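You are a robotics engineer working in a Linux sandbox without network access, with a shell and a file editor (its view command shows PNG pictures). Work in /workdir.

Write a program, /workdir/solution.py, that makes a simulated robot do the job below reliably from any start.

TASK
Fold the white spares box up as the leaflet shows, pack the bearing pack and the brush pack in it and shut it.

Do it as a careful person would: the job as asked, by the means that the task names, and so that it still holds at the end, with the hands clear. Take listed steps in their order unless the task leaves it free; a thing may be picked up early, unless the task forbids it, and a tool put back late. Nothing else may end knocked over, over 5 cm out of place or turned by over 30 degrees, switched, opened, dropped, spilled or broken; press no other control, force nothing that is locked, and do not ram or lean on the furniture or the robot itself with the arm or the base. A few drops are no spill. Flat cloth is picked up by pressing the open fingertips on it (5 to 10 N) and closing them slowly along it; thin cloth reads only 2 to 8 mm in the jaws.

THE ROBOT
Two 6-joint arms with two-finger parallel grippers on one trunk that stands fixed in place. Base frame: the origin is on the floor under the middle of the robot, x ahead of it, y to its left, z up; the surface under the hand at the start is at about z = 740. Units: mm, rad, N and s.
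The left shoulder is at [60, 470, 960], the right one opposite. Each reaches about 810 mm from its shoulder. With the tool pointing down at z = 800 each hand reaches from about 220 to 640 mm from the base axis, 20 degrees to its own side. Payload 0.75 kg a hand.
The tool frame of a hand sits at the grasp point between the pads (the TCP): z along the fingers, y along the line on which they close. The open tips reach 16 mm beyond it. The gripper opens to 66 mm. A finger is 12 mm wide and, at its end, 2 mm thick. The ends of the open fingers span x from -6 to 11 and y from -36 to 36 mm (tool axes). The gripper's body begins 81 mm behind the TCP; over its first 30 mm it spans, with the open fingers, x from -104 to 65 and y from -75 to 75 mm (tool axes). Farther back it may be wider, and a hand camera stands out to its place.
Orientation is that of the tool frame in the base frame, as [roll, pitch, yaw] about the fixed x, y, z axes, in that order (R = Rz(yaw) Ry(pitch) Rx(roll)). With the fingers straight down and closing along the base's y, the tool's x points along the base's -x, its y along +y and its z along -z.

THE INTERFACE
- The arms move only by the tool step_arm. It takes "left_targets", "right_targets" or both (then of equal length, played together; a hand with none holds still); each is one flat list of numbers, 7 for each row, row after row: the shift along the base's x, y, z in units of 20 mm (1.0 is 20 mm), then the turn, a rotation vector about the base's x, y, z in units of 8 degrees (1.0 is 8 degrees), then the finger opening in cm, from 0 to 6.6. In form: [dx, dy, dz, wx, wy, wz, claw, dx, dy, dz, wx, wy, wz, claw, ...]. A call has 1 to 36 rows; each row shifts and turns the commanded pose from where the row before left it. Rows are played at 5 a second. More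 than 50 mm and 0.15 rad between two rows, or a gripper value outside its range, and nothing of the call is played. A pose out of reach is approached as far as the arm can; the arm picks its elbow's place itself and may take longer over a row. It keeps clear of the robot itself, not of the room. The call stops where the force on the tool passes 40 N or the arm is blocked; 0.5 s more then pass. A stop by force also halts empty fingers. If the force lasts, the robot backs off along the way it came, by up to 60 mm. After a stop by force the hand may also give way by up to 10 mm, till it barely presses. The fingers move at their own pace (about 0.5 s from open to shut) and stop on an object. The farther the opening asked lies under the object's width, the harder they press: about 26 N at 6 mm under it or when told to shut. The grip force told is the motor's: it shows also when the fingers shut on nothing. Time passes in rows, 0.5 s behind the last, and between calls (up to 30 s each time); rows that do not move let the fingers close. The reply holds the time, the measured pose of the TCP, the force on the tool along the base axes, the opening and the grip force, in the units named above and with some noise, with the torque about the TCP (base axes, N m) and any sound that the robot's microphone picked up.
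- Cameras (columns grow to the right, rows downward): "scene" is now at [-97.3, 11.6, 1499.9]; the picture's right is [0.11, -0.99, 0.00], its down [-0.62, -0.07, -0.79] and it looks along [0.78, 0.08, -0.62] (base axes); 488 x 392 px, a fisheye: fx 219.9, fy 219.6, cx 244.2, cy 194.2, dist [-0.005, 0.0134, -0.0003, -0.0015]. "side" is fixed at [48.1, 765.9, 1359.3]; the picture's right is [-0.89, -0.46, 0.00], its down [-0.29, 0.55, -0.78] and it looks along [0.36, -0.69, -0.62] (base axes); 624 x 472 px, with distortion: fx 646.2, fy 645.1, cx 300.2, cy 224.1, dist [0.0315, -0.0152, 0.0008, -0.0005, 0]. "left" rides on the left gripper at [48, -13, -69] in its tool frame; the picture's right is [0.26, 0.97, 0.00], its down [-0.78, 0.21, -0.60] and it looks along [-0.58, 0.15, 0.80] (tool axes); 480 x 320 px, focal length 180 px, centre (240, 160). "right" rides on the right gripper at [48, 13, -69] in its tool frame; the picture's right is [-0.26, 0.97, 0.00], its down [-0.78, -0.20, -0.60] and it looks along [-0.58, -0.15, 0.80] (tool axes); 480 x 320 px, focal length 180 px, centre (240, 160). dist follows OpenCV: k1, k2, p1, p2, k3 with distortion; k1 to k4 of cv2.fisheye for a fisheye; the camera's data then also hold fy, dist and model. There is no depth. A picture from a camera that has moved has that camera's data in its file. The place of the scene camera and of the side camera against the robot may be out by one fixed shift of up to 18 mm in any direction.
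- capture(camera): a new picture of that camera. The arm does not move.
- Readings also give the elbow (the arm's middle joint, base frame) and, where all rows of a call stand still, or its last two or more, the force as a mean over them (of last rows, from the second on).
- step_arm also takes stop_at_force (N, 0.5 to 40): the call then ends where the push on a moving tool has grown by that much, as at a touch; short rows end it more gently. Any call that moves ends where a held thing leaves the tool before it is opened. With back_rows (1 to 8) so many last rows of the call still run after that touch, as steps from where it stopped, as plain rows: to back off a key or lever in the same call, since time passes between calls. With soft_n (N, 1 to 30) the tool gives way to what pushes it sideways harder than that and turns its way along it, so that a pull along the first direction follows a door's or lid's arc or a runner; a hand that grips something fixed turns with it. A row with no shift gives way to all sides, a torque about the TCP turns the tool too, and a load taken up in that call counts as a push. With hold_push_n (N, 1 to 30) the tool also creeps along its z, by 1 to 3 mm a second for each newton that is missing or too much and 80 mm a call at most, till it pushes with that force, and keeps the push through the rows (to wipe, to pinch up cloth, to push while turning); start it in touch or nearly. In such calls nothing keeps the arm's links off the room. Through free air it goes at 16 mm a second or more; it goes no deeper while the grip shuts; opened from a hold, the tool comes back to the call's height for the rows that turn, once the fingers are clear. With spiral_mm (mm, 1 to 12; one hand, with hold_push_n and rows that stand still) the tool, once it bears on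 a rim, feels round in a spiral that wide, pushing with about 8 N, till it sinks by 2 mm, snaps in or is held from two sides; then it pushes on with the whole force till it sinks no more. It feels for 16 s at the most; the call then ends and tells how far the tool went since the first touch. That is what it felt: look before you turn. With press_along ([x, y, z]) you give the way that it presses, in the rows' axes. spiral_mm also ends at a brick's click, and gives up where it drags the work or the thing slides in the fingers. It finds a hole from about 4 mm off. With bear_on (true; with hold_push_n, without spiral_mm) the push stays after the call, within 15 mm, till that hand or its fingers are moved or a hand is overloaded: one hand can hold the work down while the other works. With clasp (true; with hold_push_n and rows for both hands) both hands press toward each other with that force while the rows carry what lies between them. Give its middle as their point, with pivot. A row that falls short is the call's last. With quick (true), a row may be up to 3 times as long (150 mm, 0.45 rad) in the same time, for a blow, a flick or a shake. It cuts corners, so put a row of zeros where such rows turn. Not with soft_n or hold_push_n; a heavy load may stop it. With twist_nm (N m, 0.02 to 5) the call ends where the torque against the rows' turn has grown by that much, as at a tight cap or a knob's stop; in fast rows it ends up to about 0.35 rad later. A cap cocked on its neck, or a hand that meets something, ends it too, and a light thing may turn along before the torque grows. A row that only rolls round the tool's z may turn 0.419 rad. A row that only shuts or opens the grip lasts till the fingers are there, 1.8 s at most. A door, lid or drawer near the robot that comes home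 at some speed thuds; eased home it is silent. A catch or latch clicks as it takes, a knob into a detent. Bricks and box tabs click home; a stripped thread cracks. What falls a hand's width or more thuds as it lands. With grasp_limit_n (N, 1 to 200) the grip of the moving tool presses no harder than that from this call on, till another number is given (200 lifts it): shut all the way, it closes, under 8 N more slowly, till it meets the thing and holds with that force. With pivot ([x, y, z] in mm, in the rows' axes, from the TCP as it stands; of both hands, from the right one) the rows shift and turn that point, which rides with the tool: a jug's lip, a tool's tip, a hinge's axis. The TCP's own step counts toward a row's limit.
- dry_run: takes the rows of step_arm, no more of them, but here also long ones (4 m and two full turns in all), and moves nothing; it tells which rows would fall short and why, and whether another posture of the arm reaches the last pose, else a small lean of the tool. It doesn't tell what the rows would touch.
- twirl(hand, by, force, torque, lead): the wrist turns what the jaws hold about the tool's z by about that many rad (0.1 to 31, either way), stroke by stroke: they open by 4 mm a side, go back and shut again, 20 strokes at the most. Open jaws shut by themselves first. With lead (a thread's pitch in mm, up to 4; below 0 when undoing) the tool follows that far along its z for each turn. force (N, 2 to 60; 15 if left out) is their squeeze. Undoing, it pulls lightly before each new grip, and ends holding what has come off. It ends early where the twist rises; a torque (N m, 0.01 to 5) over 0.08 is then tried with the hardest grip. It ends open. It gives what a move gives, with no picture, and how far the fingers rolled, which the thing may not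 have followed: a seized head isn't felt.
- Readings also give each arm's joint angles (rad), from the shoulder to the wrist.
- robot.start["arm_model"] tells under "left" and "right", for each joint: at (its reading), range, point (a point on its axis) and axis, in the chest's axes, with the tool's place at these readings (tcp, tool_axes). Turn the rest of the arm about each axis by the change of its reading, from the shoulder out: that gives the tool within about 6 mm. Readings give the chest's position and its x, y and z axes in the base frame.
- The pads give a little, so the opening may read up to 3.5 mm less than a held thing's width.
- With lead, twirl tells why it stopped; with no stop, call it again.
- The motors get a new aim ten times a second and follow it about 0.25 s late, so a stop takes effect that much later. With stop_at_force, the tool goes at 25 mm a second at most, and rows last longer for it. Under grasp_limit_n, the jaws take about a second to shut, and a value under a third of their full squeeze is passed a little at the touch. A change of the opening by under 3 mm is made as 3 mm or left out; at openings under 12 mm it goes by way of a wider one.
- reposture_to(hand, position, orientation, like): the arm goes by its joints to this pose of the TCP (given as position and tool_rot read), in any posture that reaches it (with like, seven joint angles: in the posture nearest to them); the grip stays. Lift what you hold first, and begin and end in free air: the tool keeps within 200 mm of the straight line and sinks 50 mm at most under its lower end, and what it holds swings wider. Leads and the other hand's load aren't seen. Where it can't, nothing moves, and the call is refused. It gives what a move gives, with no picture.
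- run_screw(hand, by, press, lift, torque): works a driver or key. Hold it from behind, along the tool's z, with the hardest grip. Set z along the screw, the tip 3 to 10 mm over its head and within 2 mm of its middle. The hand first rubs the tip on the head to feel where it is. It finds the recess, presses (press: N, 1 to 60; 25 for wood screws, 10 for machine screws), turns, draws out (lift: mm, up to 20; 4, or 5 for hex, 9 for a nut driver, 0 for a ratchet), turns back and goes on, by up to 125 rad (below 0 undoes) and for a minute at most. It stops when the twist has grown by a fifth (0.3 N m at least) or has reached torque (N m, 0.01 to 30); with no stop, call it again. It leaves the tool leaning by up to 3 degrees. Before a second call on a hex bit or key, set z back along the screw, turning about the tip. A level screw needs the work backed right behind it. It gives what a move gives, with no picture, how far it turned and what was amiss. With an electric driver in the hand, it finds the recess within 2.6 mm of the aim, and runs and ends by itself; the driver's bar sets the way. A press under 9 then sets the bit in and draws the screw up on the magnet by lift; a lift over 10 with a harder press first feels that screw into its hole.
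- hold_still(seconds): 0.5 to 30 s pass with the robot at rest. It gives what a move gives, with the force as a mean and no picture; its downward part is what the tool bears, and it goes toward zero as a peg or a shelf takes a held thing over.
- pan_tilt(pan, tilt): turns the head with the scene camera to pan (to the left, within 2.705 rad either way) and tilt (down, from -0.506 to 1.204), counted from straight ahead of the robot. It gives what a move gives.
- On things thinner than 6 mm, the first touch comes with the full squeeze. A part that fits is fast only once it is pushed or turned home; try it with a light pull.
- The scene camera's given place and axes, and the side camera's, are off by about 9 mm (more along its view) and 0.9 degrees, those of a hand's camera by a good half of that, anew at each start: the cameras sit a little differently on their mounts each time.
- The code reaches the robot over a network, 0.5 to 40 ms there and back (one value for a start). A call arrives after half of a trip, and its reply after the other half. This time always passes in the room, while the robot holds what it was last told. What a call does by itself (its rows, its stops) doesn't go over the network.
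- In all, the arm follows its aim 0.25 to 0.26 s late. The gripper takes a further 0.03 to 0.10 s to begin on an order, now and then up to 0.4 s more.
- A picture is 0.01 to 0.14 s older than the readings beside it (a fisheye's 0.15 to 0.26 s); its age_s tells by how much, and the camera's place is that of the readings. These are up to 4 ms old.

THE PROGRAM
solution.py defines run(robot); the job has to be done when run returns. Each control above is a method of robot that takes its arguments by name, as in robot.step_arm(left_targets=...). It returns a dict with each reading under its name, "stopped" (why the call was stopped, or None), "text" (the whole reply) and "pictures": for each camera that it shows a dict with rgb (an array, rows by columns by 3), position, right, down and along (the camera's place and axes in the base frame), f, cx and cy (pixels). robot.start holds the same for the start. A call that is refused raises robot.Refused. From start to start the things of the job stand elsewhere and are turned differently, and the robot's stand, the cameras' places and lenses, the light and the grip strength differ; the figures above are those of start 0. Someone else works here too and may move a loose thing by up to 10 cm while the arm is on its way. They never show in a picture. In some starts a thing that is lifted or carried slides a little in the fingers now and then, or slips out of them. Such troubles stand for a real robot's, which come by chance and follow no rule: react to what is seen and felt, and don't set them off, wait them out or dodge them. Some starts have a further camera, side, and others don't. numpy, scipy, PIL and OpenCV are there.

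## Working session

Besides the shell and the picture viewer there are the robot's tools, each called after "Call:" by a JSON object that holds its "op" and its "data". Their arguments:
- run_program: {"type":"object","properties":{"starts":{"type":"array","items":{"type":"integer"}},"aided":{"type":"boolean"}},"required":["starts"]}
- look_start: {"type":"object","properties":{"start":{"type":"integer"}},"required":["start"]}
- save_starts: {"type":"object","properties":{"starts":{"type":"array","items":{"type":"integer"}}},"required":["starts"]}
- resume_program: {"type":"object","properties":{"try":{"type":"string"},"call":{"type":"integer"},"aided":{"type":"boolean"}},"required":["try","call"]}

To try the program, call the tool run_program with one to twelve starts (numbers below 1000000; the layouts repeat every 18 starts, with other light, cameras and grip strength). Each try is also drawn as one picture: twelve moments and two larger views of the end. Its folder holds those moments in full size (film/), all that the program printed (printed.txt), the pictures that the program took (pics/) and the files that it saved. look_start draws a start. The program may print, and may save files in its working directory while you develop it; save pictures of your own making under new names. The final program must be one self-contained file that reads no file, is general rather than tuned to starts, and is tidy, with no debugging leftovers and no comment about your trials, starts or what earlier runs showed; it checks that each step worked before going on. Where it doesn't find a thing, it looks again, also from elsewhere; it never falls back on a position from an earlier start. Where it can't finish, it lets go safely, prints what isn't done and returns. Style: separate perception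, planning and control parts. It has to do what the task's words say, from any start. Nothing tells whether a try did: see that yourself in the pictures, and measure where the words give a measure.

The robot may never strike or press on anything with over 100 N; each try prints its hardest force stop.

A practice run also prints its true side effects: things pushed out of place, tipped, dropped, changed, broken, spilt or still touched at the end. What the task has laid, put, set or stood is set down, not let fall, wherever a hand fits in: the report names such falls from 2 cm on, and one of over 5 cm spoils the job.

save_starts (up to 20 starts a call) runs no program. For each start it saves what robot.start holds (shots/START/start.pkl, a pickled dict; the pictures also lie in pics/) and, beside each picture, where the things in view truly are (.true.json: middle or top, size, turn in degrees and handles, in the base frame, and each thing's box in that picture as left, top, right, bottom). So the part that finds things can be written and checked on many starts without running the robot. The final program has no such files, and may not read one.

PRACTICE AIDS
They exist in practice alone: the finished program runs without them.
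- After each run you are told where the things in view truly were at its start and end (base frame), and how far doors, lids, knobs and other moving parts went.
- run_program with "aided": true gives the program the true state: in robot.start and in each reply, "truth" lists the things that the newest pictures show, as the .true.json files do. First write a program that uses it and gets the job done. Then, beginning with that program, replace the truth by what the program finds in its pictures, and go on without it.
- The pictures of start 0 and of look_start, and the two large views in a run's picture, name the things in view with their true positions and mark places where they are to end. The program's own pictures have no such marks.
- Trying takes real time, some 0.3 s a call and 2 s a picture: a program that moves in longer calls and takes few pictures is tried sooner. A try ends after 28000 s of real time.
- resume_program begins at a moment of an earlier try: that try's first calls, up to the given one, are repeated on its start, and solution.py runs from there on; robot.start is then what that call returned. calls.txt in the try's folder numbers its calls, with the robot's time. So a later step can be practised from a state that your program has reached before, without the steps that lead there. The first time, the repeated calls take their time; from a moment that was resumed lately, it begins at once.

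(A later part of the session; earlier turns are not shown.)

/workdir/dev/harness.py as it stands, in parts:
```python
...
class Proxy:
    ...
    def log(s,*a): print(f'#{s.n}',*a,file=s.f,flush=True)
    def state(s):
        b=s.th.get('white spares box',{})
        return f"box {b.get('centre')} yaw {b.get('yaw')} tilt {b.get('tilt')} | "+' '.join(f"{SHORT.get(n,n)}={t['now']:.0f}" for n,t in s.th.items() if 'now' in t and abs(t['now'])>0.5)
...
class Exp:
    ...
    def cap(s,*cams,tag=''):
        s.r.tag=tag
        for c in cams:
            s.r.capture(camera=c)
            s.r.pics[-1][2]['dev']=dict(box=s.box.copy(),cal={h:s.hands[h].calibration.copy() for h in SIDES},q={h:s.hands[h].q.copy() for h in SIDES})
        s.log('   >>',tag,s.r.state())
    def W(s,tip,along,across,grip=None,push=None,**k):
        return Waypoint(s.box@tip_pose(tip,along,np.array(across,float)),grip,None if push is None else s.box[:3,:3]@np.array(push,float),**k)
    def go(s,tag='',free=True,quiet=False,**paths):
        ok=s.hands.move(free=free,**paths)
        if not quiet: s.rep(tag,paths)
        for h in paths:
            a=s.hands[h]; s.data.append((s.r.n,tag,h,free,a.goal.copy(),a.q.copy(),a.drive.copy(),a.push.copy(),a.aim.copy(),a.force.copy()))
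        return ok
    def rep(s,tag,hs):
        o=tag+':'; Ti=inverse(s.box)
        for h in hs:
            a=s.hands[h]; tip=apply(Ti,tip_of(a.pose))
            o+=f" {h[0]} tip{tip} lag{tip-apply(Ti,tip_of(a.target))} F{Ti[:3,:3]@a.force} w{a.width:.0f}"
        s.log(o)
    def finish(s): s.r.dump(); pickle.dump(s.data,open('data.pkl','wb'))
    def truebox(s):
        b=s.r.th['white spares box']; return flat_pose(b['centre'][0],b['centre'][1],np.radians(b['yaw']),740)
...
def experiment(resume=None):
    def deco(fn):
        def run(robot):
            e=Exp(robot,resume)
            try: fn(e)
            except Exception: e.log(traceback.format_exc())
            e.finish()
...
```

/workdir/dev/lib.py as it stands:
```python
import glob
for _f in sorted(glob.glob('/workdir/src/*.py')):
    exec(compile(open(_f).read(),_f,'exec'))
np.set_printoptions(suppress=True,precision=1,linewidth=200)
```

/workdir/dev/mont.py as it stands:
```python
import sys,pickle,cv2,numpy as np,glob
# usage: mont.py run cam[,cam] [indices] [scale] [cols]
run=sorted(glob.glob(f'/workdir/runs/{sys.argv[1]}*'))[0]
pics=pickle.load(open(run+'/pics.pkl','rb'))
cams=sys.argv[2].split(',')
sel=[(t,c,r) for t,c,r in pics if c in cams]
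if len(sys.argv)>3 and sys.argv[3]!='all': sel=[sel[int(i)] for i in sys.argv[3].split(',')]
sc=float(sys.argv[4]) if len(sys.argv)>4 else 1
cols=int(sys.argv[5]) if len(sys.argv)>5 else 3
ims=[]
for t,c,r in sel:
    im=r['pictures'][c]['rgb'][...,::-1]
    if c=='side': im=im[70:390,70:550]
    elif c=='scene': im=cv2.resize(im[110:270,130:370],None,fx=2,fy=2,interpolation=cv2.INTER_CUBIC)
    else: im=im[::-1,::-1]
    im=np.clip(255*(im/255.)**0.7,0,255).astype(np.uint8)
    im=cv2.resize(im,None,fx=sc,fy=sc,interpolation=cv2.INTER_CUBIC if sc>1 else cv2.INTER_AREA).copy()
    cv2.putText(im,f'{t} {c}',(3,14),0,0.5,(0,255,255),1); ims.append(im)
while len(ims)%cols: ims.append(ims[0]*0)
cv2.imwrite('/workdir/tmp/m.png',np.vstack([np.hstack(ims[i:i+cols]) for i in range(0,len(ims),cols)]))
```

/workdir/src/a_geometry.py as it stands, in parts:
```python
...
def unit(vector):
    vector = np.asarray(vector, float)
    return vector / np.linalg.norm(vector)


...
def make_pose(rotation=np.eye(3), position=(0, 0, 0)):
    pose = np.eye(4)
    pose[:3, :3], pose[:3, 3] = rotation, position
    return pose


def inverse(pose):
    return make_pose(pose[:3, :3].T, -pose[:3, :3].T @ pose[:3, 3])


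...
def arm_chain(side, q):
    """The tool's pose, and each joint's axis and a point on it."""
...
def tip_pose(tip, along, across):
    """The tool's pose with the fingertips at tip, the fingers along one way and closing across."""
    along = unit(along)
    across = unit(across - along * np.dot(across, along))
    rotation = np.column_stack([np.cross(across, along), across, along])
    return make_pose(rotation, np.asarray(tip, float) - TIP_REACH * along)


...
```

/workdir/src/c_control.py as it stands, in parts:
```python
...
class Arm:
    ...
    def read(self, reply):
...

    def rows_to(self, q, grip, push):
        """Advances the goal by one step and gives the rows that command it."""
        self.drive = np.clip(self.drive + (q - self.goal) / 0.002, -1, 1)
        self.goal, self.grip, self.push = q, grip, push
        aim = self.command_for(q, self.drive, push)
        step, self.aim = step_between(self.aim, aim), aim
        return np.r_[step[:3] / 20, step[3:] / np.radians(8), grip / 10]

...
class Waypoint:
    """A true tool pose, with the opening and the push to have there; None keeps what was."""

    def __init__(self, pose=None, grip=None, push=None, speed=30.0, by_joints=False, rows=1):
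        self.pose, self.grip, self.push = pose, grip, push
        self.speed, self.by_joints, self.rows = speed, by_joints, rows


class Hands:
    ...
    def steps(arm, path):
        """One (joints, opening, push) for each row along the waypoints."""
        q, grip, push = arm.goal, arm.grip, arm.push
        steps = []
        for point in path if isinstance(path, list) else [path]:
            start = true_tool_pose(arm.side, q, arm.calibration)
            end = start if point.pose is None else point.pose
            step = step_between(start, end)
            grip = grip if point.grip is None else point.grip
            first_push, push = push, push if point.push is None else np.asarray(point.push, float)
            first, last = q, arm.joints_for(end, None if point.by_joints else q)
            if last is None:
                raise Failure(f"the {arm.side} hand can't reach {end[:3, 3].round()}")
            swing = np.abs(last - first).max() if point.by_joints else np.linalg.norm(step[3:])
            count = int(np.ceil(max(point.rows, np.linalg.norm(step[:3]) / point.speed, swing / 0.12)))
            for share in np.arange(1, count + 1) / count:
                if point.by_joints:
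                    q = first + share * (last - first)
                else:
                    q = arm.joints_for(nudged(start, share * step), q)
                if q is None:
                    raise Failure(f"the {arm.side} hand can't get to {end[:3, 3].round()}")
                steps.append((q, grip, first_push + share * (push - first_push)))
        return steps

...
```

```bash
cd /workdir; sed -i 's/^JOINT_STIFFNESS = .*/JOINT_STIFFNESS = np.array([165.0, 200.0, 350.0, 57.0, 130.0, 10.0]) * 1000     # N mm per rad/' src/c_control.py
sed -i 's/^CALIBRATION_SPREAD = .*/CALIBRATION_SPREAD = np.array([0.03] * 3 + [0.08] * 3 + [6.0] * 3 + [0.008] * 3 + [2.0] * 3)/' src/b_perception.py
cat > solution.py <<'EOF'
import sys; sys.path.insert(0,'/workdir/dev')
from harness import *
@experiment(('007','cal'))
def run(e):
    W=e.W
    ah,yh=[0.4,0.5,-1],[1,0,0]; al,yl=[0.6,0,-1],[1,0,0]
    hp=np.array([30,-50,0.])
    e.go('hover',left=W([-160,20,100],al,yl,0,by_joints=True),right=W(hp+[0,0,100],ah,yh,0,by_joints=True))
    e.go('h2',left=W([-160,20,20],al,yl),right=W(hp+[0,0,20],ah,yh))
    e.go('h3',left=W([-160,20,8],al,yl),right=W(hp+[0,0,10],ah,yh))
    e.go('press',free=False,left=W([-160,20,3],al,yl,push=[0,0,-3]),right=[W(hp+[0,0,6],ah,yh),W(hp+[0,0,6],ah,yh,push=[0,0,-15])])
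    e.cap('side','left',tag='down')
    for u in (-145,-141,-138,-135):
        e.go(f'u{u}',free=False,left=W([u,20,3],al,yl,speed=5))
    e.cap('side','left',tag='edge')
    for a in (10,20,35,50,70,90,110,130):
        r=52 if a<30 else 47
        e.go(f'a{a}',free=False,left=W([-81.5-r*np.cos(np.radians(a)),20,2+r*np.sin(np.radians(a))],al,yl,push=[0,0,0],speed=4))
        e.cap('side',tag=f'a{a}')
    e.go('back',left=W([-160,20,80],al,yl,speed=10))
    e.cap('side','left',tag='rel')
    e.r.hold_still(seconds=10)
    e.cap('side',tag='rel10')
EOF
```

```text
(no output)
```

Call:
{"op": "resume_program", "data": {"try": "runs/007_start7", "call": 34, "aided": true}}

```text
start 7: the program ran to its end; ended at 94 s after 33 calls; force stops 0; side effects: spares box is still touched; picture: runs/008_start7/film.png
truly, at the start (base frame, mm): white spares box middle [476.0, 82.0, 741.0], turned 12.0 degrees; bearing pack middle [326.0, -228.0, 748.0], turned 3.0 degrees; white spares box inside top [475.0, 83.0, 743.0], turned 12.0 degrees; brush pack middle [459.0, -205.0, 748.0], turned 6.0 degrees; white spares box left front ear middle [392.0, -46.0, 741.0], turned to -0.0 degrees (shut 90.0, open 0.0); white spares box left back ear middle [346.0, 164.0, 741.0], turned to 0.0 degrees (shut 90.0, open 0.0); white spares box inner wall middle [512.0, -85.0, 741.0], turned to -0.0 degrees (shut 90.0, open 0.0); white spares box left side middle [369.0, 59.0, 741.0], turned to -0.0 degrees (shut 90.0, open 0.0); white spares box wall top middle [506.0, -55.0, 741.0], turned to -0.0 degrees (shut 90.0, open 0.0); white spares box front wall middle [499.0, -25.0, 741.0], turned to -0.0 degrees (shut 90.0, open 0.0); white spares box left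 lid wing middle [334.0, 273.0, 741.0], turned to 0.0 degrees (shut 90.0, open 0.0); white spares box back wall middle [453.0, 189.0, 741.0], turned to -0.0 degrees (shut 90.0, open 0.0); white spares box lid middle [430.0, 290.0, 741.0], turned to 0.0 degrees (shut 90.0, open 0.0); white spares box right front ear middle [605.0, 0.0, 741.0], turned to -0.0 degrees (shut 90.0, open 0.0); white spares box right back ear middle [559.0, 210.0, 741.0], turned to 0.0 degrees (shut 90.0, open 0.0); white spares box right side middle [582.0, 105.0, 741.0], turned to -0.0 degrees (shut 90.0, open 0.0)
truly, at the end (base frame, mm): white spares box middle [476.0, 82.0, 741.0], turned 12.0 degrees; bearing pack middle [326.0, -228.0, 748.0], turned 3.0 degrees; white spares box inside top [476.0, 84.0, 743.0], turned 12.0 degrees; brush pack middle [459.0, -205.0, 748.0], turned 6.0 degrees; white spares box front wall middle [499.0, -24.0, 741.0], turned to 0.0 degrees (shut 90.0, open 0.0); white spares box wall top middle [506.0, -55.0, 742.0], turned to -0.0 degrees (shut 90.0, open 0.0); white spares box right front ear middle [606.0, 0.0, 742.0], turned to 0.0 degrees (shut 90.0, open 0.0); white spares box right side middle [583.0, 106.0, 741.0], turned to 0.0 degrees (shut 90.0, open 0.0); white spares box left side middle [370.0, 59.0, 742.0], turned to 0.0 degrees (shut 90.0, open 0.0); white spares box inner wall middle [512.0, -84.0, 742.0], turned to -0.0 degrees (shut 90.0, open 0.0); white spares box left back ear middle [347.0, 164.0, 742.0], turned to 0.0 degrees (shut 90.0, open 0.0); white spares box left front ear middle [392.0, -46.0, 742.0], turned to 0.0 degrees (shut 90.0, open 0.0); white spares box back wall middle [453.0, 189.0, 741.0], turned to 0.0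 degrees (shut 90.0, open 0.0); white spares box right back ear middle [560.0, 211.0, 742.0], turned to 0.0 degrees (shut 90.0, open 0.0); leaflet middle [714.0, 136.0, 873.0], turned -83.0 degrees; white spares box left lid wing middle [334.0, 273.0, 742.0], turned to -0.0 degrees (shut 90.0, open 0.0)
truly, parts that move: white spares box left front ear turns from 90 (shut) to 0 (open) degrees: -0 at the start, -0 to -0 on the way, 0 at the end; white spares box left back ear turns from 90 (shut) to 0 (open) degrees: 0 at the start, 0 to 0 on the way, 0 at the end; white spares box inner wall turns from 90 (shut) to 0 (open) degrees: -0 at the start, -0 to -0 on the way, -0 at the end; white spares box left side turns from 90 (shut) to 0 (open) degrees: -0 at the start, -0 to -0 on the way, 0 at the end; white spares box wall top turns from 90 (shut) to 0 (open) degrees: -0 at the start, -0 to -0 on the way, -0 at the end; white spares box front wall turns from 90 (shut) to 0 (open) degrees: -0 at the start, -0 to -0 on the way, 0 at the end; white spares box left lid wing turns from 90 (shut) to 0 (open) degrees: 0 at the start, 0 to 0 on the way, -0 at the end; white spares box back wall turns from 90 (shut) to 0 (open) degrees: -0 at the start, -0 to -0 on the way, 0 at the end
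```

```bash
cd /workdir; cat runs/008*/log.txt | cut -c1-200
```

```text
#35 hover: l tip[-157.7   23.    91.1] lag[ 2.3  3.  -8.9] F[-0.1  4.4  0.8] w0 r tip[ 27.7 -52.6  79.9] lag[ -2.3  -2.6 -20.1] F[-8.5 -6.2  1.5] w0
#36 h2: l tip[-159.6   24.    20.2] lag[0.4 4.  0.2] F[-0.4 -2.2  2.2] w0 r tip[ 28.9 -49.6  19. ] lag[-1.1  0.4 -1. ] F[-2.6 -2.3  2. ] w0
#37 h3: l tip[-160.2   21.7    6.7] lag[-0.2  1.7 -1.3] F[-0.8  5.2  2.9] w0 r tip[ 28.4 -51.5   7.1] lag[-1.6 -1.5 -2.9] F[-8.6 -6.   2.7] w0
#38 press: l tip[-160.5   20.2    2.4] lag[-0.5  0.2 -0.6] F[-1.4 12.1  9.8] w0 r tip[ 30.  -50.3   4.4] lag[-0.  -0.3 -1.6] F[ 1.  -0.6 21.8] w0
#40    >> down box [476.0, 82.0, 741.0] yaw 12.0 tilt 0 | 
#41 u-145: l tip[-157.6   17.2    2.4] lag[-12.6  -2.8  -0.6] F[-12.4  12.3  16.6] w0
#42 u-141: l tip[-153.9   15.3    2.4] lag[-12.9  -4.7  -0.6] F[-4.9  3.8  3.6] w0
#43 u-138: l tip[-151.6   14.7    2.4] lag[-13.6  -5.3  -0.6] F[-11.4   8.9  14.3] w0
#44 u-135: l tip[-150.    14.4    2.2] lag[-15.   -5.6  -0.8] F[-10.8   7.7  14. ] w0
#46    >> edge box [476.0, 82.0, 741.0] yaw 12.0 tilt 0 | 
#47 a10: l tip[-134.8   19.1    9.6] lag[-2.1 -0.9 -1.4] F[-0.2  1.2 -3. ] w0
#48    >> a10 box [476.0, 82.0, 741.0] yaw 12.0 tilt 0 | 
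#49 a20: l tip[-132.3   17.7   20. ] lag[-1.9 -2.3  0.3] F[ 0.2  0.1 -3.3] w0
#50    >> a20 box [476.0, 82.0, 741.0] yaw 12.0 tilt 0 | 
#51 a35: l tip[-121.7   17.9   28.5] lag[-1.7 -2.1 -0.5] F[-0.2  0.8 -3.3] w0
#52    >> a35 box [476.0, 82.0, 741.0] yaw 12.0 tilt 0 | 
#53 a50: l tip[-113.    16.8   38.4] lag[-1.3 -3.2  0.4] F[ 0.4 -1.2 -2.8] w0
#54    >> a50 box [476.0, 82.0, 741.0] yaw 12.0 tilt 0 | 
#55 a70: l tip[-100.7   17.3   45.2] lag[-3.1 -2.7 -0.9] F[-0.8 -0.1 -3.2] w0
#56    >> a70 box [476.0, 82.0, 741.0] yaw 12.0 tilt 0 | 
#57 a90: l tip[-84.7  17.8  46.7] lag[-3.2 -2.2 -2.3] F[-2.6  6.1  1.6] w0
#58    >> a90 box [476.0, 82.0, 741.0] yaw 12.0 tilt 0 | 
#59 a110: l tip[-68.5  16.6  44.2] lag[-3.1 -3.4 -1.9] F[-0.8  3.4  2. ] w0
#60    >> a110 box [476.0, 82.0, 741.0] yaw 12.0 tilt 0 | 
#61 a130: l tip[-53.4  17.5  35.7] lag[-2.1 -2.5 -2.3] F[-2.8  5.6  1.5] w0
#62    >> a130 box [476.0, 82.0, 741.0] yaw 12.0 tilt 0 | 
#63 back: l tip[-162.    17.4   78.7] lag[-2.  -2.6 -1.3] F[ 1.4 -6.3 -3.2] w0
#65    >> rel box [476.0, 82.0, 741.0] yaw 12.0 tilt 0 | 
#67    >> rel10 box [476.0, 82.0, 741.0] yaw 12.0 tilt 0 | 
```

```bash
cd /workdir; python3 - <<'EOF'
s=open('dev/harness.py').read()
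s=s.replace("""    def W(s,tip,along,across,grip=None,push=None,**k):
        return Waypoint(s.box@tip_pose(tip,along,np.array(across,float)),grip""","""    def W(s,tip,along,across,grip=None,push=None,off=0,**k):
        return Waypoint(s.box@tip_pose(tip,along,np.array(across,float))@make_pose(position=(0,-off,0)),grip""")
s=s.replace("e.log(traceback","e.log(traceback").replace("""            o+=f" {h[0]} tip{tip} lag""","""            tip0=tip; tip=tip
            o+=f" {h[0]} tip{tip} lag""")
open('dev/harness.py','w').write(s)
EOF
cat > solution.py <<'EOF'
import sys; sys.path.insert(0,'/workdir/dev')
from harness import *
@experiment(('007','cal'))
def run(e):
    W=e.W
    ah,yh=[0.4,0.5,-1],[1,0,0]; al,yl=[0.25,0,-1],[1,0,0]
    hp=np.array([30,-50,0.])
    L=lambda p,**k:W(p,al,yl,30,off=-15,**k)
    e.go('hover',left=L([-142,20,100],by_joints=True),right=W(hp+[0,0,100],ah,yh,0,by_joints=True))
    e.go('h2',left=L([-142,20,20]),right=W(hp+[0,0,20],ah,yh))
    e.go('h3',left=L([-142,20,8]),right=W(hp+[0,0,10],ah,yh))
    e.go('press',free=False,left=L([-142,20,2],push=[0,0,-2]),right=[W(hp+[0,0,5],ah,yh),W(hp+[0,0,5],ah,yh,push=[0,0,-15])])
    e.cap('left',tag='down')
    a=e.hands['left']
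    e.go('pre',free=False,left=L([-142,20,2],push=[6,0,-2],rows=2))
    for f in (0,2,4,6,8):
        e.go(f'f{f}',free=False,left=L([-142,20,2],push=[8,0,f],rows=2))
    e.cap('left',tag='edge')
    for a in (10,20,35,50,70,90,110,130):
        r=55 if a<30 else 47
        e.go(f'a{a}',free=False,left=L([-81.5-r*np.cos(np.radians(a)),20,2+r*np.sin(np.radians(a))],push=[4*(a<30),0,0],speed=3))
        e.cap('left',tag=f'a{a}')
    e.go('back',left=[L([-130,20,40],speed=10),L([-160,20,100],speed=10)])
    e.cap('side','left',tag='rel')
    e.r.hold_still(seconds=10)
    e.cap('side',tag='rel10')
EOF
```

```text
(no output)
```

Call:
{"op": "resume_program", "data": {"try": "runs/007_start7", "call": 34, "aided": true}}

```text
start 7: the program ran to its end; ended at 99 s after 33 calls; force stops 0; side effects: spares box is still touched; picture: runs/009_start7/film.png
truly, at the start (base frame, mm): white spares box middle [476.0, 82.0, 741.0], turned 12.0 degrees; bearing pack middle [326.0, -228.0, 748.0], turned 3.0 degrees; white spares box inside top [475.0, 83.0, 743.0], turned 12.0 degrees; brush pack middle [459.0, -205.0, 748.0], turned 6.0 degrees; white spares box left front ear middle [392.0, -46.0, 741.0], turned to -0.0 degrees (shut 90.0, open 0.0); white spares box left back ear middle [346.0, 164.0, 741.0], turned to 0.0 degrees (shut 90.0, open 0.0); white spares box inner wall middle [512.0, -85.0, 741.0], turned to -0.0 degrees (shut 90.0, open 0.0); white spares box left side middle [369.0, 59.0, 741.0], turned to -0.0 degrees (shut 90.0, open 0.0); white spares box wall top middle [506.0, -55.0, 741.0], turned to -0.0 degrees (shut 90.0, open 0.0); white spares box front wall middle [499.0, -25.0, 741.0], turned to -0.0 degrees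 (shut 90.0, open 0.0); white spares box left lid wing middle [334.0, 273.0, 741.0], turned to 0.0 degrees (shut 90.0, open 0.0); white spares box back wall middle [453.0, 189.0, 741.0], turned to -0.0 degrees (shut 90.0, open 0.0); white spares box lid middle [430.0, 290.0, 741.0], turned to 0.0 degrees (shut 90.0, open 0.0); white spares box right front ear middle [605.0, 0.0, 741.0], turned to -0.0 degrees (shut 90.0, open 0.0); white spares box right back ear middle [559.0, 210.0, 741.0], turned to 0.0 degrees (shut 90.0, open 0.0); white spares box right side middle [582.0, 105.0, 741.0], turned to -0.0 degrees (shut 90.0, open 0.0)
truly, at the end (base frame, mm): white spares box middle [476.0, 82.0, 741.0], turned 12.0 degrees; bearing pack middle [326.0, -228.0, 748.0], turned 3.0 degrees; white spares box inside top [476.0, 84.0, 743.0], turned 12.0 degrees; brush pack middle [459.0, -205.0, 748.0], turned 6.0 degrees; white spares box front wall middle [500.0, -25.0, 741.0], turned to 0.0 degrees (shut 90.0, open 0.0); white spares box wall top middle [506.0, -55.0, 742.0], turned to -0.0 degrees (shut 90.0, open 0.0); white spares box right front ear middle [606.0, 0.0, 742.0], turned to 0.0 degrees (shut 90.0, open 0.0); white spares box right side middle [583.0, 105.0, 741.0], turned to 0.0 degrees (shut 90.0, open 0.0); white spares box inner wall middle [513.0, -85.0, 742.0], turned to -0.0 degrees (shut 90.0, open 0.0); white spares box left side middle [370.0, 59.0, 742.0], turned to 1.0 degrees (shut 90.0, open 0.0); white spares box left front ear middle [393.0, -46.0, 742.0], turned to 0.0 degrees (shut 90.0, open 0.0); white spares box left back ear middle [347.0, 164.0, 742.0], turned to 0.0 degrees (shut 90.0, open 0.0); white spares box back wall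 middle [453.0, 189.0, 741.0], turned to 0.0 degrees (shut 90.0, open 0.0); white spares box right back ear middle [560.0, 211.0, 742.0], turned to 0.0 degrees (shut 90.0, open 0.0); leaflet middle [714.0, 136.0, 873.0], turned -83.0 degrees; white spares box left lid wing middle [334.0, 273.0, 742.0], turned to -0.0 degrees (shut 90.0, open 0.0)
truly, parts that move: white spares box left front ear turns from 90 (shut) to 0 (open) degrees: -0 at the start, -0 to -0 on the way, 0 at the end; white spares box left back ear turns from 90 (shut) to 0 (open) degrees: 0 at the start, 0 to 0 on the way, 0 at the end; white spares box inner wall turns from 90 (shut) to 0 (open) degrees: -0 at the start, -0 to -0 on the way, -0 at the end; white spares box left side turns from 90 (shut) to 0 (open) degrees: -0 at the start, -0 to 1.1 on the way, 1 at the end; white spares box wall top turns from 90 (shut) to 0 (open) degrees: -0 at the start, -0 to -0 on the way, -0 at the end; white spares box front wall turns from 90 (shut) to 0 (open) degrees: -0 at the start, -0 to -0 on the way, 0 at the end; white spares box left lid wing turns from 90 (shut) to 0 (open) degrees: 0 at the start, 0 to 0 on the way, -0 at the end; white spares box back wall turns from 90 (shut) to 0 (open) degrees: -0 at the start, -0 to -0 on the way, 0 at the end
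```

```bash
cd /workdir; cat runs/009*/log.txt | cut -c1-200; python3 dev/mont.py 009 left 0,1,2,3,5,7,9,10 0.75 4
```

```text
#35 hover: l tip[-125.7   24.2   94. ] lag[ 1.8  4.2 -9.6] F[-1.5  6.1  0.7] w30 r tip[ 28.6 -53.8  79.7] lag[ -1.4  -3.8 -20.3] F[-8.5 -6.2  1.5] w0
#36 h2: l tip[-127.7   23.    23.8] lag[-0.3  3.   0.1] F[ 0.  -2.3  2.3] w30 r tip[ 29.2 -49.4  19.8] lag[-0.8  0.6 -0.2] F[-1.2 -1.6  2. ] w0
#37 h3: l tip[-128.5   22.9    8.9] lag[-1.1  2.9 -2.8] F[-0.4  1.5  2.5] w30 r tip[ 30.6 -48.4  13.1] lag[0.6 1.6 3.1] F[1.5 0.6 2.1] w0
#38 press: l tip[-128.7   23.2    5.8] lag[-1.2  3.2  0.1] F[-3.5 11.9 12.3] w30 r tip[ 28.6 -49.2   4.5] lag[-1.4  0.8 -0.5] F[-5.2 -3.4 20.6] w0
#39    >> down box [476.0, 82.0, 741.0] yaw 12.0 tilt 0 | 
#40 pre: l tip[-127.7   22.4    6.2] lag[-0.3  2.4  0.6] F[-8.2  9.3 15.5] w31
#41 f0: l tip[-125.1   21.9    6.2] lag[2.3 1.9 0.6] F[-6.7  8.  10.4] w30
#42 f2: l tip[-123.    21.7    6.3] lag[4.4 1.7 0.6] F[-5.   5.   5.6] w30
#43 f4: l tip[-123.    21.6    6.4] lag[4.5 1.6 0.7] F[-4.3  4.8  3.1] w30
#44 f6: l tip[-123.    21.1    6.4] lag[4.5 1.1 0.7] F[-4.6  3.5  0.8] w30
#45 f8: l tip[-122.7   20.7    6.6] lag[4.8 0.7 0.9] F[-5.5  4.5  0.7] w31
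#46    >> edge box [476.0, 82.0, 741.0] yaw 12.0 tilt 0 | 
#47 a10: l tip[-114.6   17.4   18. ] lag[ 6.5 -2.6  2.8] F[-0.6  1.4 -2.1] w30
#48    >> a10 box [476.0, 82.0, 741.0] yaw 12.0 tilt 0 | L=1
#49 a20: l tip[-112.6   17.4   25.1] lag[ 6.  -2.6  0.7] F[-1.   0.8 -3.2] w30
#50    >> a20 box [476.0, 82.0, 741.0] yaw 12.0 tilt 0 | L=1
#51 a35: l tip[-106.9   16.8   32.1] lag[-1.4 -3.2 -0.4] F[-0.   0.3 -2.6] w30
#52    >> a35 box [476.0, 82.0, 741.0] yaw 12.0 tilt 0 | L=1
#53 a50: l tip[-97.7  14.8  42.5] lag[-0.5 -5.2  0.9] F[ 1.5 -3.4 -2.6] w30
#54    >> a50 box [476.0, 82.0, 741.0] yaw 12.0 tilt 0 | L=1
#55 a70: l tip[-83.   16.1  50. ] lag[ 0.  -3.9  0.2] F[-0.7  1.1 -2.4] w30
#56    >> a70 box [476.0, 82.0, 741.0] yaw 12.0 tilt 0 | L=1
#57 a90: l tip[-67.9  16.2  51.4] lag[-1.  -3.8 -1.2] F[-3.8  6.2  1. ] w30
#58    >> a90 box [476.0, 82.0, 741.0] yaw 12.0 tilt 0 | L=1
#59 a110: l tip[-52.8  17.   47.6] lag[-2.  -3.  -2.2] F[-3.8  5.9  1.1] w30
#60    >> a110 box [476.0, 82.0, 741.0] yaw 12.0 tilt 0 | L=1
#61 a130: l tip[-38.7  15.7  39.8] lag[-2.  -4.3 -1.8] F[-3.9  6.   0.4] w30
#62    >> a130 box [476.0, 82.0, 741.0] yaw 12.0 tilt 0 | L=1
#63 back: l tip[-146.1   16.2  103.6] lag[-0.6 -3.8 -0. ] F[ 0.7  1.  -2.6] w30
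#65    >> rel box [476.0, 82.0, 741.0] yaw 12.0 tilt 0 | L=1
#67    >> rel10 box [476.0, 82.0, 741.0] yaw 12.0 tilt 0 | L=1
```

View /workdir/tmp/m.png

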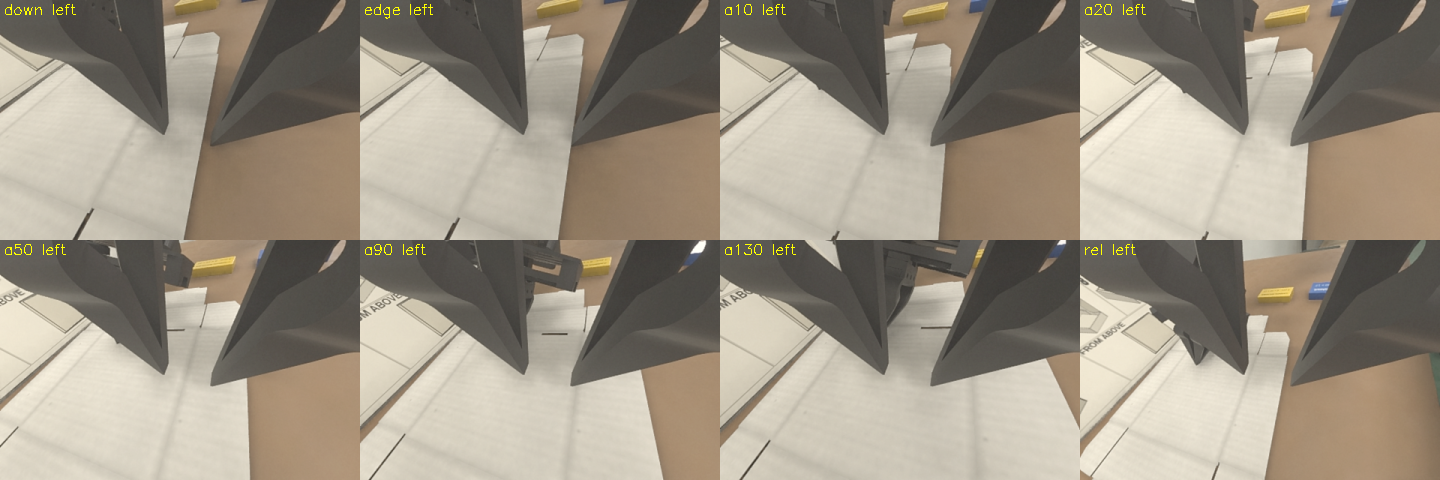

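```bash
cd /workdir; python3 - <<'EOF'
s=open('dev/harness.py').read()
s=s.replace("        s.log(o)\n","        s.log(o,'|',s.r.state().split('|')[1])\n")
open('dev/harness.py','w').write(s)
EOF
cat > solution.py <<'EOF'
import sys; sys.path.insert(0,'/workdir/dev')
from harness import *
@experiment(('007','cal'))
def run(e):
    W=e.W
    ah,yh=[0.4,0.5,-1],[1,0,0]; al,yl=[0.25,0,-1],[1,0,0]
    hp=np.array([30,-50,0.])
    L=lambda p,**k:W(p,al,yl,30,off=-15,**k)
    e.go('hover',left=L([-142,20,100],by_joints=True),right=W(hp+[0,0,100],ah,yh,0,by_joints=True),quiet=True)
    e.go('h2',left=L([-142,20,20]),right=W(hp+[0,0,20],ah,yh),quiet=True)
    e.go('h3',left=L([-142,20,8]),right=W(hp+[0,0,10],ah,yh),quiet=True)
    e.go('press',free=False,left=L([-142,20,2],push=[0,0,-2]),right=[W(hp+[0,0,5],ah,yh),W(hp+[0,0,5],ah,yh,push=[0,0,-15])])
    e.cap('left',tag='down')
    e.go('pre',free=False,left=L([-137.5,20,2],push=[8,0,-2],rows=2))
    for f in (0,3,6,8,10,12,14,16):
        e.go(f'f{f}',free=False,left=L([-137.5,20,2],push=[14,0,f],rows=2))
    e.cap('left',tag='edge')
    for a in (5,10,20,35,50,70,90,110,130):
        r=56 if a<30 else 47
        e.go(f'a{a}',free=False,left=L([-81.5-r*np.cos(np.radians(a)),20,2+r*np.sin(np.radians(a))],push=[12*(a<30),0,5*(a<30)],speed=2))
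        e.cap('left',tag=f'a{a}')
    e.go('back',left=[L([-130,20,40],speed=10),L([-160,20,100],speed=10)])
    e.cap('side','left',tag='rel')
    e.r.hold_still(seconds=10)
    e.cap('side',tag='rel10')
EOF
```

```text
(no output)
```

Call:
{"op": "resume_program", "data": {"try": "runs/007_start7", "call": 34, "aided": true}}

```text
start 7: the program ran to its end; ended at 106 s after 38 calls; force stops 0; side effects: spares box is still touched; picture: runs/010_start7/film.png
truly, at the start (base frame, mm): white spares box middle [476.0, 82.0, 741.0], turned 12.0 degrees; bearing pack middle [326.0, -228.0, 748.0], turned 3.0 degrees; white spares box inside top [475.0, 83.0, 743.0], turned 12.0 degrees; brush pack middle [459.0, -205.0, 748.0], turned 6.0 degrees; white spares box left front ear middle [392.0, -46.0, 741.0], turned to -0.0 degrees (shut 90.0, open 0.0); white spares box left back ear middle [346.0, 164.0, 741.0], turned to 0.0 degrees (shut 90.0, open 0.0); white spares box inner wall middle [512.0, -85.0, 741.0], turned to -0.0 degrees (shut 90.0, open 0.0); white spares box left side middle [369.0, 59.0, 741.0], turned to -0.0 degrees (shut 90.0, open 0.0); white spares box wall top middle [506.0, -55.0, 741.0], turned to -0.0 degrees (shut 90.0, open 0.0); white spares box front wall middle [499.0, -25.0, 741.0], turned to -0.0 degrees (shut 90.0, open 0.0); white spares box left lid wing middle [334.0, 273.0, 741.0], turned to 0.0 degrees (shut 90.0, open 0.0); white spares box back wall middle [453.0, 189.0, 741.0], turned to -0.0 degrees (shut 90.0, open 0.0); white spares box lid middle [430.0, 290.0, 741.0], turned to 0.0 degrees (shut 90.0, open 0.0); white spares box right front ear middle [605.0, 0.0, 741.0], turned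 to -0.0 degrees (shut 90.0, open 0.0); white spares box right back ear middle [559.0, 210.0, 741.0], turned to 0.0 degrees (shut 90.0, open 0.0); white spares box right side middle [582.0, 105.0, 741.0], turned to -0.0 degrees (shut 90.0, open 0.0)
truly, at the end (base frame, mm): white spares box middle [486.0, 80.0, 741.0], turned 11.0 degrees; bearing pack middle [326.0, -228.0, 748.0], turned 3.0 degrees; white spares box inside top [485.0, 81.0, 743.0], turned 11.0 degrees; brush pack middle [459.0, -205.0, 748.0], turned 6.0 degrees; white spares box front wall middle [507.0, -28.0, 742.0], turned to 0.2 degrees (shut 90.0, open 0.0); white spares box wall top middle [513.0, -58.0, 742.0], turned to -0.0 degrees (shut 90.0, open 0.0); white spares box right front ear middle [614.0, -4.0, 742.0], turned to 0.9 degrees (shut 90.0, open 0.0); white spares box right side middle [593.0, 101.0, 742.0], turned to 0.1 degrees (shut 90.0, open 0.0); white spares box inner wall middle [519.0, -88.0, 742.0], turned to -0.0 degrees (shut 90.0, open 0.0); white spares box left side middle [379.0, 58.0, 741.0], turned to 0.0 degrees (shut 90.0, open 0.0); white spares box left front ear middle [400.0, -47.0, 742.0], turned to 0.0 degrees (shut 90.0, open 0.0); white spares box left back ear middle [358.0, 164.0, 742.0], turned to 0.1 degrees (shut 90.0, open 0.0); white spares box back wall middle [464.0, 187.0, 741.0], turned to 0.0 degrees (shut 90.0, open 0.0); white spares box right back ear middle [571.0, 206.0, 742.0], turned to 0.0 degrees (shut 90.0, open 0.0); leaflet middle [717.0, 136.0, 873.0], turned -82.0 degrees; white spares box left lid wing middle [347.0, 272.0, 742.0], turned to 0.0 degrees (shut 90.0, open 0.0)
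truly, parts that move: white spares box left front ear turns from 90 (shut) to 0 (open) degrees: -0 at the start, -0 to -0 on the way, 0 at the end; white spares box left back ear turns from 90 (shut) to 0 (open) degrees: 0 at the start, 0 to 0.2 on the way, 0.1 at the end; white spares box inner wall turns from 90 (shut) to 0 (open) degrees: -0 at the start, -0 to -0 on the way, -0 at the end; white spares box left side turns from 90 (shut) to 0 (open) degrees: -0 at the start, -0 to 2.6 on the way, 0 at the end; white spares box wall top turns from 90 (shut) to 0 (open) degrees: -0 at the start, -0 to -0 on the way, -0 at the end; white spares box front wall turns from 90 (shut) to 0 (open) degrees: -0 at the start, -0 to 0.3 on the way, 0.2 at the end; white spares box left lid wing turns from 90 (shut) to 0 (open) degrees: 0 at the start, 0 to 0 on the way, 0 at the end; white spares box back wall turns from 90 (shut) to 0 (open) degrees: -0 at the start, -0 to -0 on the way, 0 at the end
```

```bash
cd /workdir; cat runs/010*/log.txt | cut -c1-200
```

```text
#38 press: l tip[-129.    21.2    5.9] lag[-1.6  1.2  0.2] F[-0.3  2.2  9.6] w30 r tip[ 29.6 -49.2   4.3] lag[-0.4  0.8 -0.7] F[ 0.2 -0.7 23.4] w0 |  
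#39    >> down box [476.0, 82.0, 741.0] yaw 12.0 tilt 0 | 
#40 pre: l tip[-121.2   19.7    6.1] lag[ 1.7 -0.3  0.5] F[-11.3   9.7   8.5] w31 |  
#41 f0: l tip[-115.5   20.8    6.3] lag[7.5 0.8 0.7] F[-12.3   5.2   6.3] w32 |  
#42 f3: l tip[-114.9   21.     7. ] lag[8.  1.  1.4] F[-13.4   9.3   1.3] w31 |  L=1
#43 f6: l tip[-114.2   19.7    7.3] lag[ 8.7 -0.3  1.7] F[-10.8   3.    0.4] w31 |  L=1
#44 f8: l tip[-114.    19.8    7.4] lag[ 9.  -0.2  1.8] F[-10.7   4.4  -0.4] w32 |  L=1
#45 f10: l tip[-113.8   19.6    7.6] lag[ 9.1 -0.4  1.9] F[-11.5   7.4  -1.2] w32 |  L=1
#46 f12: l tip[-113.6   19.5    8. ] lag[ 9.4 -0.5  2.4] F[-11.5   5.8  -1.8] w32 |  L=1
#47 f14: l tip[-112.6   18.3    8.7] lag[10.3 -1.7  3.1] F[-9.8  1.7 -2.1] w32 |  L=2 RF=1
#48 f16: l tip[-112.3   18.5    9.2] lag[10.6 -1.5  3.6] F[-11.2   7.5  -2.8] w32 |  L=3 RF=1
#49    >> edge box [486.0, 80.0, 741.0] yaw 11.0 tilt 0 | L=3 RF=1
#50 a5: l tip[-101.8   17.8   22.8] lag[20.9 -2.2 12.3] F[-1.1  1.6 -3. ] w30 |  RF=1
#51    >> a5 box [486.0, 80.0, 741.0] yaw 11.0 tilt 0 | RF=1
#52 a10: l tip[-100.7   18.5   26.6] lag[21.4 -1.5 11.3] F[-0.   0.8 -3.6] w30 |  RF=1
#53    >> a10 box [486.0, 80.0, 741.0] yaw 11.0 tilt 0 | RF=1
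#54 a20: l tip[-98.1  19.5  36.1] lag[21.5 -0.5 11.3] F[-0.   0.7 -3.3] w30 |  RF=1
#55    >> a20 box [486.0, 80.0, 741.0] yaw 11.0 tilt 0 | RF=1
#56 a35: l tip[-103.5   17.6   38.5] lag[ 2.  -2.4  5.9] F[-2.   3.2 -0.8] w30 |  RF=1
#57    >> a35 box [486.0, 80.0, 741.0] yaw 11.0 tilt 0 | RF=1
#58 a50: l tip[-98.   16.1  45.6] lag[-0.8 -3.9  4. ] F[-0.7  2.4 -2.8] w30 |  RF=1
#59    >> a50 box [486.0, 80.0, 741.0] yaw 11.0 tilt 0 | RF=1
#60 a70: l tip[-83.8  16.7  53.1] lag[-0.8 -3.3  3.3] F[-1.2  3.1 -2.6] w30 |  RF=1
#61    >> a70 box [486.0, 80.0, 741.0] yaw 11.0 tilt 0 | RF=1
#62 a90: l tip[-68.7  19.   50.1] lag[-1.8 -1.  -2.5] F[-3.4  6.   1. ] w30 |  RF=1
#63    >> a90 box [486.0, 80.0, 741.0] yaw 11.0 tilt 0 | RF=1
#64 a110: l tip[-53.2  19.1  46.4] lag[-2.3 -0.9 -3.4] F[-3.8  7.   1.8] w30 |  RF=1
#65    >> a110 box [486.0, 80.0, 741.0] yaw 11.0 tilt 0 | RF=1
#66 a130: l tip[-38.6  16.9  39.9] lag[-1.8 -3.1 -1.8] F[-3.4  6.2  1.4] w30 |  RF=1
#67    >> a130 box [486.0, 80.0, 741.0] yaw 11.0 tilt 0 | RF=1
#68 back: l tip[-146.8   18.   103.4] lag[-1.3 -2.  -0.3] F[-0.5  0.1 -3.6] w30 |  RF=1
#70    >> rel box [486.0, 80.0, 741.0] yaw 11.0 tilt 0 | RF=1
#72    >> rel10 box [486.0, 80.0, 741.0] yaw 11.0 tilt 0 | RF=1
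```

```bash
cd /workdir; python3 - <<'EOF'
s=open('src/c_control.py').read()
s=s.replace('''    def rows_to(self, q, grip, push):
        """Advances the goal by one step and gives the rows that command it."""
        self.drive = np.clip(self.drive + (q - self.goal) / 0.002, -1, 1)
        self.goal, self.grip, self.push = q, grip, push
''','''    def drive_along(self, q, direction):
        """Which way each joint has to overcome its friction to shift the tool along direction."""
        pose, axes, points = arm_chain(self.side, q)
        jacobian = np.vstack([np.cross(axes, pose[:3, 3] - points).T, axes.T])
        return np.clip(np.linalg.lstsq(jacobian, np.r_[5 * unit(direction), 0, 0, 0], rcond=1e-5)[0] / 0.002, -1, 1)

    def rows_to(self, q, grip, push, drive):
        """Advances the goal by one step and gives the row that commands it."""
        self.goal, self.grip, self.push, self.drive = q, grip, push, drive
''')
s=s.replace('''speed=30.0, by_joints=False, rows=1):
        self.pose, self.grip, self.push = pose, grip, push
''','''speed=30.0, by_joints=False, rows=1, lean=None):
        self.pose, self.grip, self.push, self.lean = pose, grip, push, lean
''')
s=s.replace("q, grip, push = arm.goal, arm.grip, arm.push\n","q, grip, push, drive = arm.goal, arm.grip, arm.push, arm.drive\n")
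s=s.replace('''            for share in np.arange(1, count + 1) / count:
                if point.by_joints:''','''            first_drive = drive
            for share in np.arange(1, count + 1) / count:
                before = q
                if point.by_joints:''')
s=s.replace('''                steps.append((q, grip, first_push + share * (push - first_push)))''','''                if point.lean is None:
                    drive = np.clip(drive + (q - before) / 0.002, -1, 1)
                else:
                    drive = first_drive + share * (arm.drive_along(last, point.lean) - first_drive)
                steps.append((q, grip, first_push + share * (push - first_push), drive))''')
open('src/c_control.py','w').write(s)
s=open('dev/harness.py').read()
s=s.replace("push=None,off=0,**k):\n","push=None,off=0,**k):\n        if 'lean' in k: k['lean']=s.box[:3,:3]@np.array(k['lean'],float)\n")
s=s.replace("    def truebox(s):","""    def track(s):
        b=s.truebox(); 
        if 'tb0' not in s.extra: s.extra['tb0']=b; s.extra['box0']=s.box.copy()
        s.box=b@inverse(s.extra['tb0'])@s.extra['box0']
    def truebox(s):""")
open('dev/harness.py','w').write(s)
EOF
cat > solution.py <<'EOF'
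import sys; sys.path.insert(0,'/workdir/dev')
from harness import *
@experiment(('007','cal'))
def run(e):
    W=e.W; e.track()
    ah,yh=[0.4,0.5,-1],[1,0,0]; al,yl=[0.6,0,-1],[1,0,0]
    hp=np.array([30,-50,0.])
    L=lambda p,**k:W(p,al,yl,30,off=-15,**k)
    e.go('hover',left=L([-141,20,100],by_joints=True),right=W(hp+[0,0,100],ah,yh,0,by_joints=True),quiet=True)
    e.go('h2',left=L([-141,20,20]),right=W(hp+[0,0,20],ah,yh),quiet=True)
    e.go('h3',left=L([-141,20,8]),right=W(hp+[0,0,10],ah,yh),quiet=True)
    e.go('press',free=False,left=L([-141,20,2],push=[0,0,-2]),right=[W(hp+[0,0,5],ah,yh),W(hp+[0,0,5],ah,yh,push=[-3,0,-20])])
    e.cap('left',tag='down')
    e.go('pre',free=False,left=L([-137.5,20,2],push=[4,0,-2],rows=2))
    e.go('lean',free=False,left=L([-137.5,20,2],push=[7,0,0],rows=6,lean=[0.2,0,1]))
    for a in (2,4,7,10,15,20,35,50,70,90,110,130):
        r=56 if a<30 else 47
        e.go(f'a{a}',free=False,left=L([-81.5-r*np.cos(np.radians(a)),20,2+r*np.sin(np.radians(a))],push=[7*(a<30),0,0],speed=1 if a<15 else 3))
        if a in(2,10,35,90,130): e.cap('left',tag=f'a{a}')
    e.go('back',left=[L([-130,20,40],speed=10),L([-160,20,100],speed=10)])
    e.cap('side','left',tag='rel')
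    e.r.hold_still(seconds=10)
    e.cap('side',tag='rel10')
EOF
```

```text
(no output)
```

Call:
{"op": "resume_program", "data": {"try": "runs/007_start7", "call": 34, "aided": true}}

```text
start 7: the program ran to its end; ended at 99 s after 29 calls; force stops 0; side effects: spares box is still touched; picture: runs/011_start7/film.png
truly, at the start (base frame, mm): white spares box middle [476.0, 82.0, 741.0], turned 12.0 degrees; bearing pack middle [326.0, -228.0, 748.0], turned 3.0 degrees; white spares box inside top [475.0, 83.0, 743.0], turned 12.0 degrees; brush pack middle [459.0, -205.0, 748.0], turned 6.0 degrees; white spares box left front ear middle [392.0, -46.0, 741.0], turned to -0.0 degrees (shut 90.0, open 0.0); white spares box left back ear middle [346.0, 164.0, 741.0], turned to 0.0 degrees (shut 90.0, open 0.0); white spares box inner wall middle [512.0, -85.0, 741.0], turned to -0.0 degrees (shut 90.0, open 0.0); white spares box left side middle [369.0, 59.0, 741.0], turned to -0.0 degrees (shut 90.0, open 0.0); white spares box wall top middle [506.0, -55.0, 741.0], turned to -0.0 degrees (shut 90.0, open 0.0); white spares box front wall middle [499.0, -25.0, 741.0], turned to -0.0 degrees (shut 90.0, open 0.0); white spares box left lid wing middle [334.0, 273.0, 741.0], turned to 0.0 degrees (shut 90.0, open 0.0); white spares box back wall middle [453.0, 189.0, 741.0], turned to -0.0 degrees (shut 90.0, open 0.0); white spares box lid middle [430.0, 290.0, 741.0], turned to 0.0 degrees (shut 90.0, open 0.0); white spares box right front ear middle [605.0, 0.0, 741.0], turned to -0.0 degrees (shut 90.0, open 0.0); white spares box right back ear middle [559.0, 210.0, 741.0], turned to 0.0 degrees (shut 90.0, open 0.0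); white spares box right side middle [582.0, 105.0, 741.0], turned to -0.0 degrees (shut 90.0, open 0.0)
truly, at the end (base frame, mm): white spares box middle [476.0, 82.0, 741.0], turned 12.0 degrees; bearing pack middle [326.0, -228.0, 748.0], turned 3.0 degrees; white spares box inside top [476.0, 84.0, 743.0], turned 12.0 degrees; brush pack middle [459.0, -205.0, 748.0], turned 6.0 degrees; white spares box front wall middle [499.0, -25.0, 742.0], turned to 0.0 degrees (shut 90.0, open 0.0); white spares box wall top middle [506.0, -55.0, 742.0], turned to -0.0 degrees (shut 90.0, open 0.0); white spares box right front ear middle [605.0, 0.0, 742.0], turned to 0.0 degrees (shut 90.0, open 0.0); white spares box right side middle [583.0, 105.0, 741.0], turned to 0.0 degrees (shut 90.0, open 0.0); white spares box inner wall middle [512.0, -85.0, 742.0], turned to -0.0 degrees (shut 90.0, open 0.0); white spares box left side middle [369.0, 59.0, 742.0], turned to 0.2 degrees (shut 90.0, open 0.0); white spares box left front ear middle [392.0, -46.0, 742.0], turned to 0.0 degrees (shut 90.0, open 0.0); white spares box left back ear middle [347.0, 164.0, 742.0], turned to 0.0 degrees (shut 90.0, open 0.0); white spares box back wall middle [453.0, 189.0, 741.0], turned to 0.0 degrees (shut 90.0, open 0.0); white spares box right back ear middle [560.0, 210.0, 742.0], turned to 0.0 degrees (shut 90.0, open 0.0); leaflet middle [714.0, 136.0, 873.0], turned -83.0 degrees; white spares box left lid wing middle [334.0, 273.0, 742.0], turned to -0.0 degrees (shut 90.0, open 0.0)
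truly, parts that move: white spares box left front ear turns from 90 (shut) to 0 (open) degrees: -0 at the start, -0 to -0 on the way, 0 at the end; white spares box left back ear turns from 90 (shut) to 0 (open) degrees: 0 at the start, 0 to 0 on the way, 0 at the end; white spares box inner wall turns from 90 (shut) to 0 (open) degrees: -0 at the start, -0 to -0 on the way, -0 at the end; white spares box left side turns from 90 (shut) to 0 (open) degrees: -0 at the start, -0 to 5 on the way, 0.2 at the end; white spares box wall top turns from 90 (shut) to 0 (open) degrees: -0 at the start, -0 to -0 on the way, -0 at the end; white spares box front wall turns from 90 (shut) to 0 (open) degrees: -0 at the start, -0 to -0 on the way, 0 at the end; white spares box left lid wing turns from 90 (shut) to 0 (open) degrees: 0 at the start, 0 to 0 on the way, -0 at the end; white spares box back wall turns from 90 (shut) to 0 (open) degrees: -0 at the start, -0 to -0 on the way, 0 at the end
```

```bash
cd /workdir; cat runs/011*/log.txt | cut -c1-200
```

```text
#38 press: l tip[-128.8   18.7   10.7] lag[-0.6 -1.3  0.9] F[-2.7  8.4  8.4] w30 r tip[ 28.7 -49.5   4.2] lag[-1.3  0.5 -0.8] F[ 4.7  0.6 32. ] w0 |  
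#39    >> down box [476.0, 82.0, 741.0] yaw 12.0 tilt 0 | 
#40 pre: l tip[-124.7   16.3   10.8] lag[-0.1 -3.7  1.1] F[-6.9  7.4  6.5] w30 |  
#41 lean: l tip[-124.3   16.2   11.3] lag[ 0.3 -3.8  1.5] F[-4.7 -7.1 -3.4] w31 |  
#42 a2: l tip[-124.3   16.3   13.4] lag[ 0.3 -3.7  1.8] F[-4.4 -7.2 -4.4] w31 |  L=2
#43    >> a2 box [476.0, 82.0, 741.0] yaw 12.0 tilt 0 | L=2
#44 a4: l tip[-124.3   16.4   14. ] lag[ 0.2 -3.6  0.4] F[-4.  -7.  -3.4] w31 |  L=3
#45 a7: l tip[-124.    16.6   16.2] lag[ 0.3 -3.4 -0.4] F[-5.3 -6.7 -5.6] w31 |  L=5
#46 a10: l tip[-114.9   19.6   22.1] lag[ 8.9 -0.4  2.7] F[ 2.3 -5.9 -4. ] w30 |  
#47    >> a10 box [476.0, 82.0, 741.0] yaw 12.0 tilt 0 | 
#48 a15: l tip[-114.1   21.2   25.8] lag[8.7 1.2 1.6] F[ 0.8 -1.5 -3.5] w30 |  
#49 a20: l tip[-112.2   21.6   30.6] lag[9.  1.6 1.7] F[-0.2 -0.2 -3.2] w30 |  
#50 a35: l tip[-108.4   15.3   37.3] lag[-1.3 -4.7  0.6] F[ 0.2  1.6 -2.9] w30 |  
#51    >> a35 box [476.0, 82.0, 741.0] yaw 12.0 tilt 0 | 
#52 a50: l tip[-99.1  14.4  47.9] lag[-0.3 -5.6  2.2] F[ 0.9 -3.1 -2.2] w30 |  
#53 a70: l tip[-85.5  15.1  55.3] lag[-0.8 -4.9  1.4] F[-0.3  0.6 -2.8] w30 |  
#54 a90: l tip[-70.6  16.7  56. ] lag[-2.  -3.3 -0.7] F[-2.6  6.4  1.9] w30 |  
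#55    >> a90 box [476.0, 82.0, 741.0] yaw 12.0 tilt 0 | 
#56 a110: l tip[-55.   15.5  52.3] lag[-2.4 -4.5 -1.6] F[-2.9  5.1  1.4] w30 |  
#57 a130: l tip[-39.3  14.1  45.4] lag[-0.9 -5.9 -0.3] F[-1.6  6.   1.5] w30 |  
#58    >> a130 box [476.0, 82.0, 741.0] yaw 12.0 tilt 0 | 
#59 back: l tip[-147.7   14.6  109.2] lag[-0.6 -5.4  1.5] F[ 0.1  0.2 -2.7] w30 |  
#61    >> rel box [476.0, 82.0, 741.0] yaw 12.0 tilt 0 | 
#63    >> rel10 box [476.0, 82.0, 741.0] yaw 12.0 tilt 0 | 
```

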